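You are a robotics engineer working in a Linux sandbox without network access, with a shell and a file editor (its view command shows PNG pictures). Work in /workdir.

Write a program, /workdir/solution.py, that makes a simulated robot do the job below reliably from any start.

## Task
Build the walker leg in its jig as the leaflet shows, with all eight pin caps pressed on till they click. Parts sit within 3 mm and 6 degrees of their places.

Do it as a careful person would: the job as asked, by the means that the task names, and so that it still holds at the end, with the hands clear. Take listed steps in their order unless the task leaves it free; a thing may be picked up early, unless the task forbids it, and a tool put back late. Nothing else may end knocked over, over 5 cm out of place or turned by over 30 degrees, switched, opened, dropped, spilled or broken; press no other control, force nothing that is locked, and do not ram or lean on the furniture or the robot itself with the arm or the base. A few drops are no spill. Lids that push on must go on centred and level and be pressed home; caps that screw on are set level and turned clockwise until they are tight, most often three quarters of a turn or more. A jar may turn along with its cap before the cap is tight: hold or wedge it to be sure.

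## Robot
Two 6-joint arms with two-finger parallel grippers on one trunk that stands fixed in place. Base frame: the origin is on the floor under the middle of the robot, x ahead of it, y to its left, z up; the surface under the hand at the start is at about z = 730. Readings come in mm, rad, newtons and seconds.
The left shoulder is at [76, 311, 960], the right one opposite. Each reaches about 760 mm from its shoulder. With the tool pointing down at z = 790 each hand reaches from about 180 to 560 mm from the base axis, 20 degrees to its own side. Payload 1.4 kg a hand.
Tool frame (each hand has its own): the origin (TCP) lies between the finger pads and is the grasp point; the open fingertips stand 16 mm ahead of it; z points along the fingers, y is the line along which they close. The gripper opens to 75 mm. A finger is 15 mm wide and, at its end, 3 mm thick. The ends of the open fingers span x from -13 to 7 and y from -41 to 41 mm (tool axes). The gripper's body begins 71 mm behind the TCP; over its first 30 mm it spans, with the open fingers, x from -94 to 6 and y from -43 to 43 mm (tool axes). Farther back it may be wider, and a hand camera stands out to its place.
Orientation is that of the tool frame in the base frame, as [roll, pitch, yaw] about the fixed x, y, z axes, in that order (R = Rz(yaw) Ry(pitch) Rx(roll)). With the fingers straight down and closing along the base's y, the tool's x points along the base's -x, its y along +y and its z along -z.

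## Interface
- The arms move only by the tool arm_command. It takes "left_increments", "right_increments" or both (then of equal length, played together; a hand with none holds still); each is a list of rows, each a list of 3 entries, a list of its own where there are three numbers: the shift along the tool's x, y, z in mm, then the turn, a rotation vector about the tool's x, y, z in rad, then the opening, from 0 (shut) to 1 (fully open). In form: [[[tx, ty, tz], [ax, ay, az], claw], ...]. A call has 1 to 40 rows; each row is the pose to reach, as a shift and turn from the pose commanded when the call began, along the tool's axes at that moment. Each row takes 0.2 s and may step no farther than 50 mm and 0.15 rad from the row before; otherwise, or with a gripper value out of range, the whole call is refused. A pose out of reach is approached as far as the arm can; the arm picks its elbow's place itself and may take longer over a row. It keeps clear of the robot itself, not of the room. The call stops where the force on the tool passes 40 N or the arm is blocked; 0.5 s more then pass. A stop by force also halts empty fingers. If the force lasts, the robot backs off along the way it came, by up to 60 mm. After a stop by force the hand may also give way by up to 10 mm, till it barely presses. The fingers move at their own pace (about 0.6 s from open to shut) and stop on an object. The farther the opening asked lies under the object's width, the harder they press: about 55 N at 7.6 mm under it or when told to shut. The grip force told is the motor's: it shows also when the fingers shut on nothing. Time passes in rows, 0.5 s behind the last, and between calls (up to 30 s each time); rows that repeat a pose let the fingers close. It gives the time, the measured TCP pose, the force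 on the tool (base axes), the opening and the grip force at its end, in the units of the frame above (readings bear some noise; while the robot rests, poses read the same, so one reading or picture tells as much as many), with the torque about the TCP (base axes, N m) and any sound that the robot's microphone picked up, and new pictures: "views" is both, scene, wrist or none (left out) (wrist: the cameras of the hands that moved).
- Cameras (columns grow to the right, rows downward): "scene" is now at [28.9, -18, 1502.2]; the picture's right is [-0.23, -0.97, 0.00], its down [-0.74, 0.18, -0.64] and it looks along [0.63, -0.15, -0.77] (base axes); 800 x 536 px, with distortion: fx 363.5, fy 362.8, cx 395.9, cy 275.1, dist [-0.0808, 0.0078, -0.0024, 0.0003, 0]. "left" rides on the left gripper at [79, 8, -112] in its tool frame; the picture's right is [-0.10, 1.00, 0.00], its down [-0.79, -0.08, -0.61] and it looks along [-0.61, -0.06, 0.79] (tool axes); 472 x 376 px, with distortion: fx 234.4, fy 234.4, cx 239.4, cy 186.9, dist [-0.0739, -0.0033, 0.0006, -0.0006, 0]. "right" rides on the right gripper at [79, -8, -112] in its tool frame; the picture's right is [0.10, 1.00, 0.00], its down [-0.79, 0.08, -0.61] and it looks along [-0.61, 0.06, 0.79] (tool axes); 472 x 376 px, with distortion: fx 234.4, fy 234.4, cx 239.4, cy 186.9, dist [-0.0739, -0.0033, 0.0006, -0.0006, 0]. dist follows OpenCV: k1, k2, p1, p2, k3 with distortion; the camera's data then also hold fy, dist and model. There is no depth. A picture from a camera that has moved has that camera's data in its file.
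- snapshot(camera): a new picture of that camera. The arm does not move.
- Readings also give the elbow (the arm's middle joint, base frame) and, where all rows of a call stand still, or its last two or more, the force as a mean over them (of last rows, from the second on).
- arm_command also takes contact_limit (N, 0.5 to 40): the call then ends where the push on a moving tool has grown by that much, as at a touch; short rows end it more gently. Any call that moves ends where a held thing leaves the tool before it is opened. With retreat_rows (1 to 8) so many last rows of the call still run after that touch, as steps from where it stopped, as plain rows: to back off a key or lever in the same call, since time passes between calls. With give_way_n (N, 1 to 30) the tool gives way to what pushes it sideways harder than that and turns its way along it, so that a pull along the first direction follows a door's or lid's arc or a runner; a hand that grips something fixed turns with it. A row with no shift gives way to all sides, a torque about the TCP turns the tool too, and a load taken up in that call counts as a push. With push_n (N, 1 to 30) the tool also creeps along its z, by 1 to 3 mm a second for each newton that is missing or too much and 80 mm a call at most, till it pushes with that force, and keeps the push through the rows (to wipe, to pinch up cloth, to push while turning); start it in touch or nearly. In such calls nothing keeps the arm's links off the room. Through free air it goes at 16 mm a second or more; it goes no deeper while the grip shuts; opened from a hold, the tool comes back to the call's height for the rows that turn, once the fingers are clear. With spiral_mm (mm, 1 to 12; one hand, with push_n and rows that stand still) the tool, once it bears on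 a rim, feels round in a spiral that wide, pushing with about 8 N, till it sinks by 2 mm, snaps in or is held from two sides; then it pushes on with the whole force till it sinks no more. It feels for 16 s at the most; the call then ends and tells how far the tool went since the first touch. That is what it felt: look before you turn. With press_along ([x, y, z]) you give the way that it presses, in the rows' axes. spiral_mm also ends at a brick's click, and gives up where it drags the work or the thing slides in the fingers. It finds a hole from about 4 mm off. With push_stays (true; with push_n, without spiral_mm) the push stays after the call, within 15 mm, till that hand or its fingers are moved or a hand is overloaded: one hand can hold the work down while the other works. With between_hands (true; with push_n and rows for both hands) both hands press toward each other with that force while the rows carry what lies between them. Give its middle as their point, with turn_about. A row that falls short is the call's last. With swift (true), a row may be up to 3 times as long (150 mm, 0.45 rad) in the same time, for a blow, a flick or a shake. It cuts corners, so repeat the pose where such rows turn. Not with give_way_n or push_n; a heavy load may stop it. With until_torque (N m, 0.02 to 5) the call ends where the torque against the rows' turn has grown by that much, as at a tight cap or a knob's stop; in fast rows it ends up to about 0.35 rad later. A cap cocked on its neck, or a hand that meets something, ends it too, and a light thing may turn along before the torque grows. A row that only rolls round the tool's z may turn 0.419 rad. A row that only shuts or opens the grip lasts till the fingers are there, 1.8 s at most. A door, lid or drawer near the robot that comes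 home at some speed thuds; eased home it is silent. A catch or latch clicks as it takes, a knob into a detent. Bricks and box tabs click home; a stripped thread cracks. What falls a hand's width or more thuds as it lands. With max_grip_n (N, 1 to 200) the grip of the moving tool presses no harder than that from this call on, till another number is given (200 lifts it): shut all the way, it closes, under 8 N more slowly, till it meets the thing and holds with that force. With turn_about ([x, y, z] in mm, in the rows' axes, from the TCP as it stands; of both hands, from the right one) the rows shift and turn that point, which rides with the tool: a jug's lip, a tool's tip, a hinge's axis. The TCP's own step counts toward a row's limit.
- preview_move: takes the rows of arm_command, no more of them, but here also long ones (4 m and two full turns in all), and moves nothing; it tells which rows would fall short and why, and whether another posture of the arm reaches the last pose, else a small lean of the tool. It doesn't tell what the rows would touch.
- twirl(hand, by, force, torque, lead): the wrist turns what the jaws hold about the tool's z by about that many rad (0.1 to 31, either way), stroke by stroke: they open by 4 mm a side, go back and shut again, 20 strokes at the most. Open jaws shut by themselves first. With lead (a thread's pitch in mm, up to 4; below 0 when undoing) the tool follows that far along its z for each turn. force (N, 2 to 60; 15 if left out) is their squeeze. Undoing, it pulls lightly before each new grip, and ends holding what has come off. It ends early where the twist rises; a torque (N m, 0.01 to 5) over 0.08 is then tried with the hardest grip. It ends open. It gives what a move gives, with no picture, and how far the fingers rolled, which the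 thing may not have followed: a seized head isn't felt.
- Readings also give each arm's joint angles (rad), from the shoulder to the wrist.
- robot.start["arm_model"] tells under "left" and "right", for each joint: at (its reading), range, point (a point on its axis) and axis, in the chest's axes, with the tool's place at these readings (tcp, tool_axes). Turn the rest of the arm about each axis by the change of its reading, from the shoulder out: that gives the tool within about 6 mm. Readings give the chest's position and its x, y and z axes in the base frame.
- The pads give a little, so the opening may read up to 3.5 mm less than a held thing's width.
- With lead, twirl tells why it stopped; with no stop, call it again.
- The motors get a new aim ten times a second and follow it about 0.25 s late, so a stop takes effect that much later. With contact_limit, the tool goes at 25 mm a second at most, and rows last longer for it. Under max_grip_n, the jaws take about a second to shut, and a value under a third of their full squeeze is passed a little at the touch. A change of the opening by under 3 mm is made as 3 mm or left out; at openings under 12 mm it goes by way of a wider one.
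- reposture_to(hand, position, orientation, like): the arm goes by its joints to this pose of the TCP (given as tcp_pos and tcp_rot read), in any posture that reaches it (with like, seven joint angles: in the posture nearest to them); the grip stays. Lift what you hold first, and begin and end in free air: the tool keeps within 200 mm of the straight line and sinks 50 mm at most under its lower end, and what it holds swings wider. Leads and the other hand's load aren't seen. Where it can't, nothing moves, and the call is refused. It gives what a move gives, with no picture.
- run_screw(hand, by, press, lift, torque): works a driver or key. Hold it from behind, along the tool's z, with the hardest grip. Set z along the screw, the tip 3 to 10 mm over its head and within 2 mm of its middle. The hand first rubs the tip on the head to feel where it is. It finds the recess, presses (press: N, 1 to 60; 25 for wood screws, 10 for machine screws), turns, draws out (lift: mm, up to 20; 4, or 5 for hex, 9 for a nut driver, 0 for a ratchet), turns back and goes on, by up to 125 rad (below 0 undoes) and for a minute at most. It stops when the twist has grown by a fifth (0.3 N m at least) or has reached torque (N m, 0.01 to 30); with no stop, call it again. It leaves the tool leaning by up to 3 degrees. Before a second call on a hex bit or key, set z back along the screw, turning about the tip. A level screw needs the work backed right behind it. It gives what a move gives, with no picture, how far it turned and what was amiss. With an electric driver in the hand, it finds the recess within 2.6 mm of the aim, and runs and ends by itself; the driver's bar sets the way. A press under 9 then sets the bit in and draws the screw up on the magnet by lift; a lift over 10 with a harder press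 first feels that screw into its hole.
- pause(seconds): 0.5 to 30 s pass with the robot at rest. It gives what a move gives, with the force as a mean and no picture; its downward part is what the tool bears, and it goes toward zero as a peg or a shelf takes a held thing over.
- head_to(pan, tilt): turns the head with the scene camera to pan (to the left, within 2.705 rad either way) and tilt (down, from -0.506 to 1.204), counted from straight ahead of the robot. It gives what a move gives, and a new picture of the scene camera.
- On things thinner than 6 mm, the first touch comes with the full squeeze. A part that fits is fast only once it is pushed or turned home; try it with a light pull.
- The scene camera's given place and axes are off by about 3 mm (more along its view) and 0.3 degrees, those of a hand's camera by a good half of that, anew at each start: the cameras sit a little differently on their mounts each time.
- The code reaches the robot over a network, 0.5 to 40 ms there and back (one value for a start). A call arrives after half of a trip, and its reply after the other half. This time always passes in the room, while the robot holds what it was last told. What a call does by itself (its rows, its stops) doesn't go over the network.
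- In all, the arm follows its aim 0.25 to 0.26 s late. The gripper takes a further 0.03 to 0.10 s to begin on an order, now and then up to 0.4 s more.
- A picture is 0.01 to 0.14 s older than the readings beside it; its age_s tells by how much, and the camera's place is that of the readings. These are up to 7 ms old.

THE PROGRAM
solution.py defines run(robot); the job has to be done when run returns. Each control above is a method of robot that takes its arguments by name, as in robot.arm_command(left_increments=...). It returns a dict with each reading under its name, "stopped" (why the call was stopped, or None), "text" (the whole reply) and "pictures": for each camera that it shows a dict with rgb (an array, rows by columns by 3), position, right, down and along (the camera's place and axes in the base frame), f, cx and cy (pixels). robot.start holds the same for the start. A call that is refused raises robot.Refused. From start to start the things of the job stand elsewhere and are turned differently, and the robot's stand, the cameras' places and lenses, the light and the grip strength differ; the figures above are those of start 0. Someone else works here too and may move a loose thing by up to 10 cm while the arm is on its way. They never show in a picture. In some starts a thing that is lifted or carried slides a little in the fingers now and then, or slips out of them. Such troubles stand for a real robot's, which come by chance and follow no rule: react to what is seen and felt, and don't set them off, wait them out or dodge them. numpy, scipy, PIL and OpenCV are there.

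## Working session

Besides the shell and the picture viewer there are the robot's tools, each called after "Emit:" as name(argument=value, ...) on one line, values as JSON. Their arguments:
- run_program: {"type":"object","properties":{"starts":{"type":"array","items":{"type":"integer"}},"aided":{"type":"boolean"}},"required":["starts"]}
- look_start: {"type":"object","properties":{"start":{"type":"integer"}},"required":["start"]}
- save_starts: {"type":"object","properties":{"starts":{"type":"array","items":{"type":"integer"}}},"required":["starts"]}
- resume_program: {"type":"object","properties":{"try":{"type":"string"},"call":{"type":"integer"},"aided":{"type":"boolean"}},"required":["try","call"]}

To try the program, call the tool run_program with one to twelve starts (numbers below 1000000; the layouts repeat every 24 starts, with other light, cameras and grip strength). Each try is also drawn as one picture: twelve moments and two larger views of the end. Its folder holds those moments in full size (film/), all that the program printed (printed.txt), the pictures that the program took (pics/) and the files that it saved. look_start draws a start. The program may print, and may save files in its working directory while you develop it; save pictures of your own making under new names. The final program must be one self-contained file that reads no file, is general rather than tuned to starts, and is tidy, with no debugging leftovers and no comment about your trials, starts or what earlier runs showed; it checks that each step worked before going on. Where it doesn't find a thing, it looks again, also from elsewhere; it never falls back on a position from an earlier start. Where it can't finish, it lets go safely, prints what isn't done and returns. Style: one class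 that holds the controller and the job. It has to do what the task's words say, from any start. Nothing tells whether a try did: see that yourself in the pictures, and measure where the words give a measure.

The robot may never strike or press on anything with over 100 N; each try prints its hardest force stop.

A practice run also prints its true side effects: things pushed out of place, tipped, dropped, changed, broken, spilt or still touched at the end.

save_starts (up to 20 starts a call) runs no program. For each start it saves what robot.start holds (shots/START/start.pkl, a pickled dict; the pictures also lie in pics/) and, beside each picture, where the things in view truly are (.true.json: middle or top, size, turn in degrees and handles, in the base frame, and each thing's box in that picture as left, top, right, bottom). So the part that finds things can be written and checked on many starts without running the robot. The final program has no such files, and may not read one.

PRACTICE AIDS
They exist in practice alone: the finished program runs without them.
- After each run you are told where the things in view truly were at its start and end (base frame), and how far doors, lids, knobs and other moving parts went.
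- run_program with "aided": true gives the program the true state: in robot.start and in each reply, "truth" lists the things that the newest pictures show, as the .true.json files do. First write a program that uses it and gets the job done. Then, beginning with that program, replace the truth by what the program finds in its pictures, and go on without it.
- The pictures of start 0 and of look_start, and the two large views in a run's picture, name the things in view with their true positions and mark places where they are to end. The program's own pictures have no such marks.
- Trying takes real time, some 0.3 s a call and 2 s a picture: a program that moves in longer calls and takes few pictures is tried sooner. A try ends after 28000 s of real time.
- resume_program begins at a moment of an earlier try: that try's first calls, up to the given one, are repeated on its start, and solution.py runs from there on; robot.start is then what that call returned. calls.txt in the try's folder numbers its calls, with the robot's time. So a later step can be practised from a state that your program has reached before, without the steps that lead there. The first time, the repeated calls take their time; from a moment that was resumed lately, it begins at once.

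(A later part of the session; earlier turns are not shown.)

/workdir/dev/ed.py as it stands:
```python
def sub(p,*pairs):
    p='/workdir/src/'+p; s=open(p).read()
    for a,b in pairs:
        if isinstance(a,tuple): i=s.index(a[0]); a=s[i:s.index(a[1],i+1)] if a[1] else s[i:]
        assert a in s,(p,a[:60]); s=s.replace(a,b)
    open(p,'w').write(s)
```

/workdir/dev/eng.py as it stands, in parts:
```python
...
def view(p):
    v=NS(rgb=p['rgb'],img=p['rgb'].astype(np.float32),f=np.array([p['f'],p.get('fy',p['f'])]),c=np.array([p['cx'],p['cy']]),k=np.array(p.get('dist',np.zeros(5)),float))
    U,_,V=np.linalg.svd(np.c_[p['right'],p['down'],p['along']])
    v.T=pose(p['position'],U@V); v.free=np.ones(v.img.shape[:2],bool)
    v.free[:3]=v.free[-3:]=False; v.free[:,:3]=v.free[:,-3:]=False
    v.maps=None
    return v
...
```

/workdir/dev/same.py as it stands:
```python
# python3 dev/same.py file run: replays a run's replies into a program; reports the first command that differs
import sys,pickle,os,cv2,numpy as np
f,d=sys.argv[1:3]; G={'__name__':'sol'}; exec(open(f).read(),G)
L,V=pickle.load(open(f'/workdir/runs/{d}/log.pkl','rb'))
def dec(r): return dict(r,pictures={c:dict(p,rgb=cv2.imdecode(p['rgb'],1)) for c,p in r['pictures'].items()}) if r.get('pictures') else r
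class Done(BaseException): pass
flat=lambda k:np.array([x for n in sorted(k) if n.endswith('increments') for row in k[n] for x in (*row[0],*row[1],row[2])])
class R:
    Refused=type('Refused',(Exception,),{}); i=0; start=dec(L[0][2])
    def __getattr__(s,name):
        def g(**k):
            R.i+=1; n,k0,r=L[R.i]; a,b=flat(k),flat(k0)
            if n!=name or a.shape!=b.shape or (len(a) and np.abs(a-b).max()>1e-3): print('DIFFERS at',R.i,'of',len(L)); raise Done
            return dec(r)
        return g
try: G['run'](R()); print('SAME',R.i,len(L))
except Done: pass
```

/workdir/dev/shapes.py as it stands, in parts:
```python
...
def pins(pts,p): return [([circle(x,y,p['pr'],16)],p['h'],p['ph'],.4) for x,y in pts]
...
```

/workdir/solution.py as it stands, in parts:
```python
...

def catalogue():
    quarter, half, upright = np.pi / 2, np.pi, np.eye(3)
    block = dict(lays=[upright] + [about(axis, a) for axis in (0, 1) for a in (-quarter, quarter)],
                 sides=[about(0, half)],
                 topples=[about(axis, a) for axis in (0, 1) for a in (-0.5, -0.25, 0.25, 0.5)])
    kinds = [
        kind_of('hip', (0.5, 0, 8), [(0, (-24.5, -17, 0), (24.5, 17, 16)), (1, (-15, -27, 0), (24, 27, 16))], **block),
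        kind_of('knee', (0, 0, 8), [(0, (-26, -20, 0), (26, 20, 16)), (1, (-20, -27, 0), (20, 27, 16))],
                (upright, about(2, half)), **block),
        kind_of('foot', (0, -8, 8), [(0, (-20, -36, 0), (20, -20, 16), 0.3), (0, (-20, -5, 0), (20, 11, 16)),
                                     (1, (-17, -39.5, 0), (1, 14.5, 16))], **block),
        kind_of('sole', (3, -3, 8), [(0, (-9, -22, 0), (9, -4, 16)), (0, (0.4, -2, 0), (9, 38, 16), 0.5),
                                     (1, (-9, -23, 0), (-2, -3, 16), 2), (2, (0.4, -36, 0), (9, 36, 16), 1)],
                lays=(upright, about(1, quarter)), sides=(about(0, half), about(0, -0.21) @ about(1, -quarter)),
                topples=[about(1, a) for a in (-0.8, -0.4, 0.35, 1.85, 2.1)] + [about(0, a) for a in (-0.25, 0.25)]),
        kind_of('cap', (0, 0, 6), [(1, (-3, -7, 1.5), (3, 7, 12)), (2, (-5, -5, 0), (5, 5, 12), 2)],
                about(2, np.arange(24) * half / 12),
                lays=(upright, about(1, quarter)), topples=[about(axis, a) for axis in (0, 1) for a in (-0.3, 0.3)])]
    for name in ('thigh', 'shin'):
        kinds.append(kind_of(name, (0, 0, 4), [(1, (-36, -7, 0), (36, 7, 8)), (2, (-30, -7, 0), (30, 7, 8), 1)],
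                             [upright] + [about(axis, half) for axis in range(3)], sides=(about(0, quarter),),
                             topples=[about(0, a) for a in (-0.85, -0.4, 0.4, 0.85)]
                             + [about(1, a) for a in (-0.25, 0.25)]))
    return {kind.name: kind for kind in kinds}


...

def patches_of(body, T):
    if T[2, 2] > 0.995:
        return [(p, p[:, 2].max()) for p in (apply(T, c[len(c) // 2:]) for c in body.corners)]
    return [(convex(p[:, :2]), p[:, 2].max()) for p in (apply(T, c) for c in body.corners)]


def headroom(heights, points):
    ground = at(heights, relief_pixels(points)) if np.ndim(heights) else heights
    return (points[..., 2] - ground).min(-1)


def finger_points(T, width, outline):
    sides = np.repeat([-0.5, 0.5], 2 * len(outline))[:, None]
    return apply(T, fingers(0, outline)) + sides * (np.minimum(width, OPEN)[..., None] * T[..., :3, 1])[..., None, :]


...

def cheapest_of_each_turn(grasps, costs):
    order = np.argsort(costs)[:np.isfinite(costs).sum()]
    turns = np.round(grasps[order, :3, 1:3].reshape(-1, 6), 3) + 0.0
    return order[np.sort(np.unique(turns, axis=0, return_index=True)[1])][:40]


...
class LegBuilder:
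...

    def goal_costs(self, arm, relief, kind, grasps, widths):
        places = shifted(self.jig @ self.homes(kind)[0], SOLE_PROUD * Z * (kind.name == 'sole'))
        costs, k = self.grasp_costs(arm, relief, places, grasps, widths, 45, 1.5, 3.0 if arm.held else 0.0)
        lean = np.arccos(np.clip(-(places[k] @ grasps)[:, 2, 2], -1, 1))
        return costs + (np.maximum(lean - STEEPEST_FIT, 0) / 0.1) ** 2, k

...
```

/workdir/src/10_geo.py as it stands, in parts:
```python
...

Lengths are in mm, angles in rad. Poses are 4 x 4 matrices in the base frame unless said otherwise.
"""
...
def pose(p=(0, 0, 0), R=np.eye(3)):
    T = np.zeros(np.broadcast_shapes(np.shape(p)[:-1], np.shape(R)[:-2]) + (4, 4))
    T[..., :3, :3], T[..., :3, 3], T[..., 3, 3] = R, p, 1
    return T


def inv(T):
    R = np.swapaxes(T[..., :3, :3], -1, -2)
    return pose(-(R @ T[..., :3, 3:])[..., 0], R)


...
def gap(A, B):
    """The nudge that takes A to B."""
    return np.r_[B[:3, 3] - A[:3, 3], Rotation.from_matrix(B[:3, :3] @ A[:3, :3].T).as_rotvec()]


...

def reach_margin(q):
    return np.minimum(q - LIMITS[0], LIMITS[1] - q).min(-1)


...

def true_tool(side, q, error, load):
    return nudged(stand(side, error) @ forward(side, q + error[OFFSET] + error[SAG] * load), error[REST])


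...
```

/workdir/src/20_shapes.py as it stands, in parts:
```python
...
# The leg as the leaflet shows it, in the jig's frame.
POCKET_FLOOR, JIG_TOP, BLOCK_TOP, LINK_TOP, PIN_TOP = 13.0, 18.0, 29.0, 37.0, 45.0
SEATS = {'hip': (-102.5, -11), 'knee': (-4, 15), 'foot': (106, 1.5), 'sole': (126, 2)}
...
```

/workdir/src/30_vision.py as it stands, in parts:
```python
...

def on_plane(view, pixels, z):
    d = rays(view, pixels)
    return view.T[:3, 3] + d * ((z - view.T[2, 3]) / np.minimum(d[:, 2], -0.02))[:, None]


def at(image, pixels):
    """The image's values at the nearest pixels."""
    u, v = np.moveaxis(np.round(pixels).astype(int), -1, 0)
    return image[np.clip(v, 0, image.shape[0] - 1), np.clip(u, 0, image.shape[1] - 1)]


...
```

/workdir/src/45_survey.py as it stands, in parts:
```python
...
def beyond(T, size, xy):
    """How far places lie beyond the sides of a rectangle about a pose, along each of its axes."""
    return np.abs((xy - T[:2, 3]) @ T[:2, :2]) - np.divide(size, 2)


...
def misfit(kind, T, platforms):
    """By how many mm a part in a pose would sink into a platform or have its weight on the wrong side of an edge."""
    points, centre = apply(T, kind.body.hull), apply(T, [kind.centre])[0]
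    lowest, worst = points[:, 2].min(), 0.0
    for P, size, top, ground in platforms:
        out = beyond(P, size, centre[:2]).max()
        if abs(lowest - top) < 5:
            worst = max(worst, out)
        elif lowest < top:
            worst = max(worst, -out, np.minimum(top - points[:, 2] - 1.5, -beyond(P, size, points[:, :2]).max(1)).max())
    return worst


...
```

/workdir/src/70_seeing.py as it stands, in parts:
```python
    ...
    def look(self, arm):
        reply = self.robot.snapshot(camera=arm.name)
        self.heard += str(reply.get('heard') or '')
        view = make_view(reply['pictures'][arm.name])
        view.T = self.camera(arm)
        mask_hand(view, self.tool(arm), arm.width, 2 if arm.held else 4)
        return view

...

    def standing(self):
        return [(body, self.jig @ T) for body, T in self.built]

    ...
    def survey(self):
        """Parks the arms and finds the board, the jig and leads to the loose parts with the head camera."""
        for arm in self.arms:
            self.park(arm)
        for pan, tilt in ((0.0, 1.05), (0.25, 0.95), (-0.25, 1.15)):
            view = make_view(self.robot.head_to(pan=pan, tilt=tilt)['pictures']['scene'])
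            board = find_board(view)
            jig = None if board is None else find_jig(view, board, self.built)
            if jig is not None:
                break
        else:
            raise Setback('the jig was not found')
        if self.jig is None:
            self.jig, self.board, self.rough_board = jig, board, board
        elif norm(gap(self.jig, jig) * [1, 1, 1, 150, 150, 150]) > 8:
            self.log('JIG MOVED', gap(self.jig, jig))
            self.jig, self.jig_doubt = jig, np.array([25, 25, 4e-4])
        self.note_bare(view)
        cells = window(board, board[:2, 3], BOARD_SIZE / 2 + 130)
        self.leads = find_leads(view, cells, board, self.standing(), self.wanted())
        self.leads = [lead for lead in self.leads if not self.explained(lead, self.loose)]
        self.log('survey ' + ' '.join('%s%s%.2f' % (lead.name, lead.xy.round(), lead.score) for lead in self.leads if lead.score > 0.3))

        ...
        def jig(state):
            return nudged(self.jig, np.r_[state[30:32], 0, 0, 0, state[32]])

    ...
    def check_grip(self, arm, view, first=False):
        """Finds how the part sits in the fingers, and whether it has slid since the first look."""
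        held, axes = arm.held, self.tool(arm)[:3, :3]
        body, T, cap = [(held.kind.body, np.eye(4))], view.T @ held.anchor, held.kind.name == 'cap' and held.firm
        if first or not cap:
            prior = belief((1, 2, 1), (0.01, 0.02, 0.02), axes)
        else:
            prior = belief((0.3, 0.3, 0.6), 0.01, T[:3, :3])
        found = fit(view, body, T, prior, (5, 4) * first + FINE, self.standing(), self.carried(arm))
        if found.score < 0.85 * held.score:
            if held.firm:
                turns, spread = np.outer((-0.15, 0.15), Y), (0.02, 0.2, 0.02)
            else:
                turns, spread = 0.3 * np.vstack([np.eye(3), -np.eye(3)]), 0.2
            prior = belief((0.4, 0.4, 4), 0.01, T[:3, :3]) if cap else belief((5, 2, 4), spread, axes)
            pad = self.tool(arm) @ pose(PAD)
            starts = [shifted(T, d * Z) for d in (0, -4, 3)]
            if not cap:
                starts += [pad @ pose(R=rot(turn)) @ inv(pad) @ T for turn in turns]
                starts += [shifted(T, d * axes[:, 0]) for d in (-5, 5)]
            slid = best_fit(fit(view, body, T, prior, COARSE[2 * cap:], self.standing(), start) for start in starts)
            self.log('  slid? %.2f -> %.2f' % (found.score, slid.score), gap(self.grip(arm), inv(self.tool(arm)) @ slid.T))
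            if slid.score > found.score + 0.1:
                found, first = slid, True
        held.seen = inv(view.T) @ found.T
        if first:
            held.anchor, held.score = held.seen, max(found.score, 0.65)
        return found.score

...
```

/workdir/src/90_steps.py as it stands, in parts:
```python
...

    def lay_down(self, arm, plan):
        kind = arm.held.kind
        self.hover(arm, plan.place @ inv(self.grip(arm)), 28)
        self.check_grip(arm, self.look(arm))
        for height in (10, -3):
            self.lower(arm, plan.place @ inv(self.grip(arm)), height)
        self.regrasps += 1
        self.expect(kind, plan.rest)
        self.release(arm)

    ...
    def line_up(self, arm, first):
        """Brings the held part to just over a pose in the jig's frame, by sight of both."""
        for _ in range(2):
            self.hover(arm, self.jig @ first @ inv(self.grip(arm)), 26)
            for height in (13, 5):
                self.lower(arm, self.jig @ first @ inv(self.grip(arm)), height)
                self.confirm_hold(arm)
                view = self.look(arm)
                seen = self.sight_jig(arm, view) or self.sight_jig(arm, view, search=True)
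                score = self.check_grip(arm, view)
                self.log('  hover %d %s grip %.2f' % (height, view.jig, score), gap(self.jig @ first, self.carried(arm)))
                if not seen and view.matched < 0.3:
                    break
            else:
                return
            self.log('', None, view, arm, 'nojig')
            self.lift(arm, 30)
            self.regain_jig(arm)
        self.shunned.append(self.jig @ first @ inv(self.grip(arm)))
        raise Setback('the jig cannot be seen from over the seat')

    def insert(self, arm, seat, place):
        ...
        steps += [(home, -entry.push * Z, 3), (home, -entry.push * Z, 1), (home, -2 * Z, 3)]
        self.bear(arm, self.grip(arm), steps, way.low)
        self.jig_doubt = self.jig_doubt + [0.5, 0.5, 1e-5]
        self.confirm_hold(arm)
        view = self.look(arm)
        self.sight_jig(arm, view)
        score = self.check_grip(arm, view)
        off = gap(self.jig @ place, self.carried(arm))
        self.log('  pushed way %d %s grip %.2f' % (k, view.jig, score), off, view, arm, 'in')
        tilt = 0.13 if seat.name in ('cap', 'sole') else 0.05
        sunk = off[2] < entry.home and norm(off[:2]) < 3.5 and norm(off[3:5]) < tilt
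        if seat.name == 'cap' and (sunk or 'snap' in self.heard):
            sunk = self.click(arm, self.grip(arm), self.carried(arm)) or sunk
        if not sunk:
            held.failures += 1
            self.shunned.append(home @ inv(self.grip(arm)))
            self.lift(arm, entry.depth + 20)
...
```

```bash
cd /workdir; python3 - <<'E'
exec(open('/workdir/dev/ed.py').read())
import re,glob
sub('20_shapes.py',("POCKET_FLOOR, JIG_TOP, BLOCK_TOP, LINK_TOP, PIN_TOP = 13.0, 18.0, 29.0, 37.0, 45.0","POCKET_FLOOR, JIG_TOP, BLOCK_TOP, LINK_TOP = 13.0, 18.0, 29.0, 37.0"))
sub('30_vision.py',(("def on_plane(","def at(image"),""))
sub('45_survey.py',("for P, size, top, ground in platforms:\n        out = beyond(P, size, centre","for P, size, top, _ in platforms:\n        out = beyond(P, size, centre"))
sub('90_steps.py',
("""                score = self.check_grip(arm, view)
                self.log('  hover %d %s grip %.2f' % (height, view.jig, score)""","""                self.check_grip(arm, view)
                self.log('  hover %d %s grip %.2f' % (height, view.jig, view.grip)"""),
("""        score = self.check_grip(arm, view)
        off = gap(self.jig @ place""","""        self.check_grip(arm, view)
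        off = gap(self.jig @ place"""),
("(k, view.jig, score)","(k, view.jig, view.grip)"))
sub('70_seeing.py',("        held.seen = inv(view.T) @ found.T\n","        view.grip = found.score  # DEBUG\n        held.seen = inv(view.T) @ found.T\n"))
DOC={'rot':'The rotation matrix of a rotation vector.','grid':'All combinations of the values, one to a row.',
'reach_margin':'How far the joint nearest to its limit is from it.','stand':"The motion that takes an arm's nominal base to its true one.",
'true_tool':'Where the tool truly stands at these joint readings.','fingers':"Points on both faces of both fingers, in the tool's frame, at an opening.",
'block':'A block with its pins.','link':'A link whose holes are a span apart.','project':'The pixels at which points appear.',
'rays':'The directions in which pixels look.','catalogue':'The kinds of part, by name.',
'patches_of':"A body's footprints with their heights.",'headroom':'The least height of the points over the ground.',
'finger_points':"Points of the fingers' outline for tool poses and openings.",
'cheapest_of_each_turn':'The numbers of the cheapest grasps, no two of which have the same orientation.',
'stencil':'The cells that a turned rectangle covers.','find_board':"The green board's pose as the head camera shows it, or None.",
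'camera':"Where the hand's camera truly is.",'carried':'Where the held part truly is.','joints':'The joint readings that bring the tool truly to T.',
'as_read':'What the readings will be when the tool is truly at T.','park':'Takes a hand out to its side, clear of the work.',
'look':"A picture from a hand's camera, with the camera's true pose.",'standing':'The same in the base frame.',
'note_bare':'Notes where a picture shows the board to be empty.','explained':'Whether a lead points to one of the things.',
'goal_costs':'For each grasp, the least cost of seating a part with it, and the number of the home for that.',
'lay_down':'Sets the held part down on the board and lets go.','run':'Does the job.'}
for f in glob.glob('/workdir/src/*.py'):
    s=open(f).read()
    for k,v in DOC.items():
        s=re.sub(r'^( *)def %s\(.*\):\n(?! *""")'%k,lambda m:m[0]+m[1]+'    """'+v+'"""\n' if len(m[1])<=4 else m[0],s,flags=re.M)
    open(f,'w').write(s)
sub('70_seeing.py',('"""The same in the base frame."""','"""The jig and the parts in it, each a (shape, pose in the base frame)."""'))
sub('10_geo.py',("""Lengths are in mm, angles in rad.""","""The head camera finds the board, the jig and likely places of the parts. Each arm learns its own errors by looking
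at the jig. A part is then made out with a hand's camera by fitting its shape to the picture's edges, picked up,
turned or handed over by way of the board if need be, guided into its seat by sight, and checked there.

Lengths are in mm, angles in rad."""))
E
./strip.sh; awk 'length>120 {print NR": "$0}' solution.py; grep -n -i "debug\|start [0-9]\|trial\|earlier run\|log\b" solution.py; grep -n "^class\|^# ---\|^    # ---" solution.py; sed -n '/handling$/,$p' solution.py | sed -n '1,140p'
```

```text
767:    return np.log(np.float32(rgb) + 8) @ np.float32([(1 / 3, -0.5, 1), (1 / 3, 1, 0), (1 / 3, -0.5, -1)])
22:# ---------------------------------------------------------------- rigid motions
87:# ---------------------------------------------------------------- the arm
237:# ---------------------------------------------------------------- shapes
336:# ---------------------------------------------------------------- fitting shapes to pictures
539:# ---------------------------------------------------------------- how the parts can be held and laid down
653:# ---------------------------------------------------------------- room for the hand
754:# ---------------------------------------------------------------- finding things on the table
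1054:# ---------------------------------------------------------------- how each part goes into its seat
1094:# ---------------------------------------------------------------- the controller and the job
1099:class Setback(Exception):
1103:class LegBuilder:
1128:    # ------------------------------------------------------------ readings
1163:    # ------------------------------------------------------------ moving
1267:    # ------------------------------------------------------------ seeing the jig
1432:    # ------------------------------------------------------------ finding parts
1589:    # ------------------------------------------------------------ planning
1768:    # ------------------------------------------------------------ handling
1904:    # ------------------------------------------------------------ fitting
2050:    # ------------------------------------------------------------ the job
    # ------------------------------------------------------------ handling

    def bear(self, arm, grip, steps, point=(0, 0, 0)):
        """Takes what sits at grip in the hand through steps of (its pose, the force it exerts at its point, rows)."""
        aims = [(self.steer(arm, T @ inv(grip), force, apply(T, [point])[0]), rows) for T, force, rows in steps]
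        try:
            if not self.play(arm, aims, pressing=True):
                self.play(arm, aims[-1:], pressing=True)
        except Setback:  # a stop against the work does no harm, and what came of it is looked at next
            self.play(arm, [(arm.q, 2)])

    def confirm_hold(self, arm):
        """Gives the part up as fallen if the fingers no longer have it."""
        held = arm.held
        if abs(arm.width - held.width + 1) > 4.5 if held.firm else arm.width < 2:
            self.suspect(held.kind, self.carried(arm))
            self.release(arm)
            raise Setback('the %s is not in the fingers as it should be' % held.kind.name)

    def follow(self, arm, thing, spread):
        """Finds a part anew as the hand comes down on it."""
        view = self.look(arm)
        found = refind(view, thing, spread, self.screens(thing), 0.7)
        if found.merit > CREDIBLE[thing.name] - 0.1:
            thing.T = found.T
        elif not trunk_hides(view.T[:3, 3], thing.T[:3, 3]):
            self.lift(arm, 30)
            raise Setback('the %s is not where it was' % thing.name)

    def shove(self, thing):
        """Shifts a part along the ground with the shut fingertips."""
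        plan = self.plan_shove(thing)
        if plan is None:
            return
        arm, tip, planned = plan.arm, inv(plan.hand), thing.T
        self.use(arm)
        arm.claw = 1.0
        self.hover(arm, shifted(plan.hand, plan.start), 40)
        for spread, height, claw in ((5, 25, 1.0), (2, 0, 0.0)):
            self.follow(arm, thing, spread)
            arm.claw, error = claw, gap(planned, thing.T)[:3]
            self.lower(arm, shifted(plan.hand, plan.start + error), height)
        rows = int(norm(plan.end - plan.start) / 5) + 3
        self.bear(arm, tip, [(pose(plan.end + error), 1.5 * unit(plan.shift), rows)])
        self.loose = [other for other in self.loose if other is not thing]
        self.expect(thing.kind, shifted(thing.T, plan.shift))
        self.upset.add(thing.name)
        self.lift(arm, 50)

    def pick(self, thing):
        """Takes a loose part in the fingers; one that cannot be taken where it lies is pushed elsewhere first."""
        failures, thing.evidence, thing.looks = self.failures_at(thing.xy), 0.0, 0
        plan = self.plan_pick(thing) if failures % 4 < 3 else None
        if plan is None:
            self.shunned.append(thing.T)
            if failures:
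                self.shove(thing)
            raise Setback('there is no way to take the %s' % thing.name)
        arm, inner = plan.arm, inv(thing.T) @ plan.tool
        self.use(arm)
        arm.claw = 1.0
        self.hover(arm, plan.tool, 30)
        self.shunned.append(plan.tool)
        for spread, height in ((5, 13), (2, 0)):
            self.follow(arm, thing, spread)
            arm.claw = min(1.0, plan.opening / OPEN)
            self.lower(arm, thing.T @ inner, height)
        for again in (True, False):
            off = gap(thing.T @ inner, self.tool(arm))
            if off[2] < 2.2 + (not again) + 3 * plan.makeshift and norm(off[:2]) < 3.5:
                break
            if not again:
                self.lift(arm, 40)
                raise Setback('the fingers met something beside the %s' % thing.name)
            self.lower(arm, thing.T @ inner, 0)
        if plan.makeshift:  # the fingertips stay on the ground while they close, to get as much of the part as they can
            self.bear(arm, inv(inner), [(thing.T, -2.5 * Z, 4)], inner[:3, 3])
        grip = inv(self.tool(arm)) @ thing.T
        grip[1, 3] = inv(inner)[1, 3]
        self.set_opening(arm, 0, 6)
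        self.loose = [other for other in self.loose if other is not thing]
        seen = inv(nudged(arm.mount, arm.error[MOUNT])) @ grip
        arm.held = Record(kind=thing.kind, seen=seen, anchor=seen, width=plan.width, firm=not plan.makeshift,
                          score=0.65, failures=0)
        self.confirm_hold(arm)
        self.shunned.pop()
        self.lift(arm, 40)
        self.confirm_hold(arm)
        view = self.look(arm)
        score = self.check_grip(arm, view, first=True)
        if score > 0.5 and arm.held.firm:  # the part is midway between the fingers, which tells how the camera sits
            middle = apply(arm.held.seen @ inner, [PAD])
            self.learn(arm, lambda error, _: apply(nudged(arm.mount, error[MOUNT]), middle)[:, 1], np.array([[0.25]]))

    def release(self, arm):
        """Takes the load off the part, opens the fingers and lifts them clear."""
        held, arm.held = arm.held, None
        self.play(arm, [(arm.q, 2)])
        self.set_opening(arm, max(held.width, arm.width) + TIGHT_PLAY + 1, 5)
        self.lift(arm, 50)

    def lay_down(self, arm, plan):
        """Sets the held part down on the board and lets go."""
        kind = arm.held.kind
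        self.hover(arm, plan.place @ inv(self.grip(arm)), 28)
        self.check_grip(arm, self.look(arm))
        for height in (10, -3):
            self.lower(arm, plan.place @ inv(self.grip(arm)), height)
        self.regrasps += 1
        self.expect(kind, plan.rest)
        self.release(arm)

    def deliver(self, arm):
        """Takes the held part to its seat, or to where it can be gripped better."""
        held = arm.held
        for seat in self.seats:
            seat.unsure = False
        hold = arm, inv(self.grip(arm))[None], np.array([held.width]), np.zeros(1)
        direct = held.firm and held.failures < (2 if held.kind.name == 'cap' else 3)
        plan = self.route(held.kind, [hold], self.relief(), direct)
        if plan is None:
            self.put_aside(arm)
        elif plan.seat is None:
            self.lay_down(arm, plan)
        else:
            self.insert(arm, plan.seat, plan.place)

    def put_aside(self, arm):
        """Sets the held part down, however it is held, on the nearest free spot."""
        kind, T = arm.held.kind, self.carried(arm)
        spots = self.spots(self.relief(), kind)
        places = spots @ resting(kind.body, T[:3, :3])
        place = places[np.minimum(posture_cost(arm.side, arm.error, places @ inv(self.grip(arm)), 45), 1e3).argmin()]
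        self.upset.add(kind.name)
        self.lay_down(arm, Record(place=shifted(place, 1.5 * Z), rest=place))

    # ------------------------------------------------------------ fitting

    def line_up(self, arm, first):
        """Brings the held part to just over a pose in the jig's frame, by sight of both."""
```

```bash
cd /workdir; python3 dev/same.py solution.py 028_start59 | tail -3; ls runs | sed 's/.*start//' | sort -n | uniq | tr '\n' ' '; cp solution.py final_v1.py
```

```text
Setback: the fingers met something beside the cap.
The leg is built and all eight caps clicked.
SAME 497 498
0 1 2 3 4 5 6 7 8 9 10 11 12 13 14 15 16 17 18 19 20 21 22 23 24 25 26 27 28 29 30 31 32 33 34 35 36 38 39 40 41 42 43 44 45 46 47 48 49 50 51 52 53 54 55 56 57 58 59 60 61 62 67 68 70 
```

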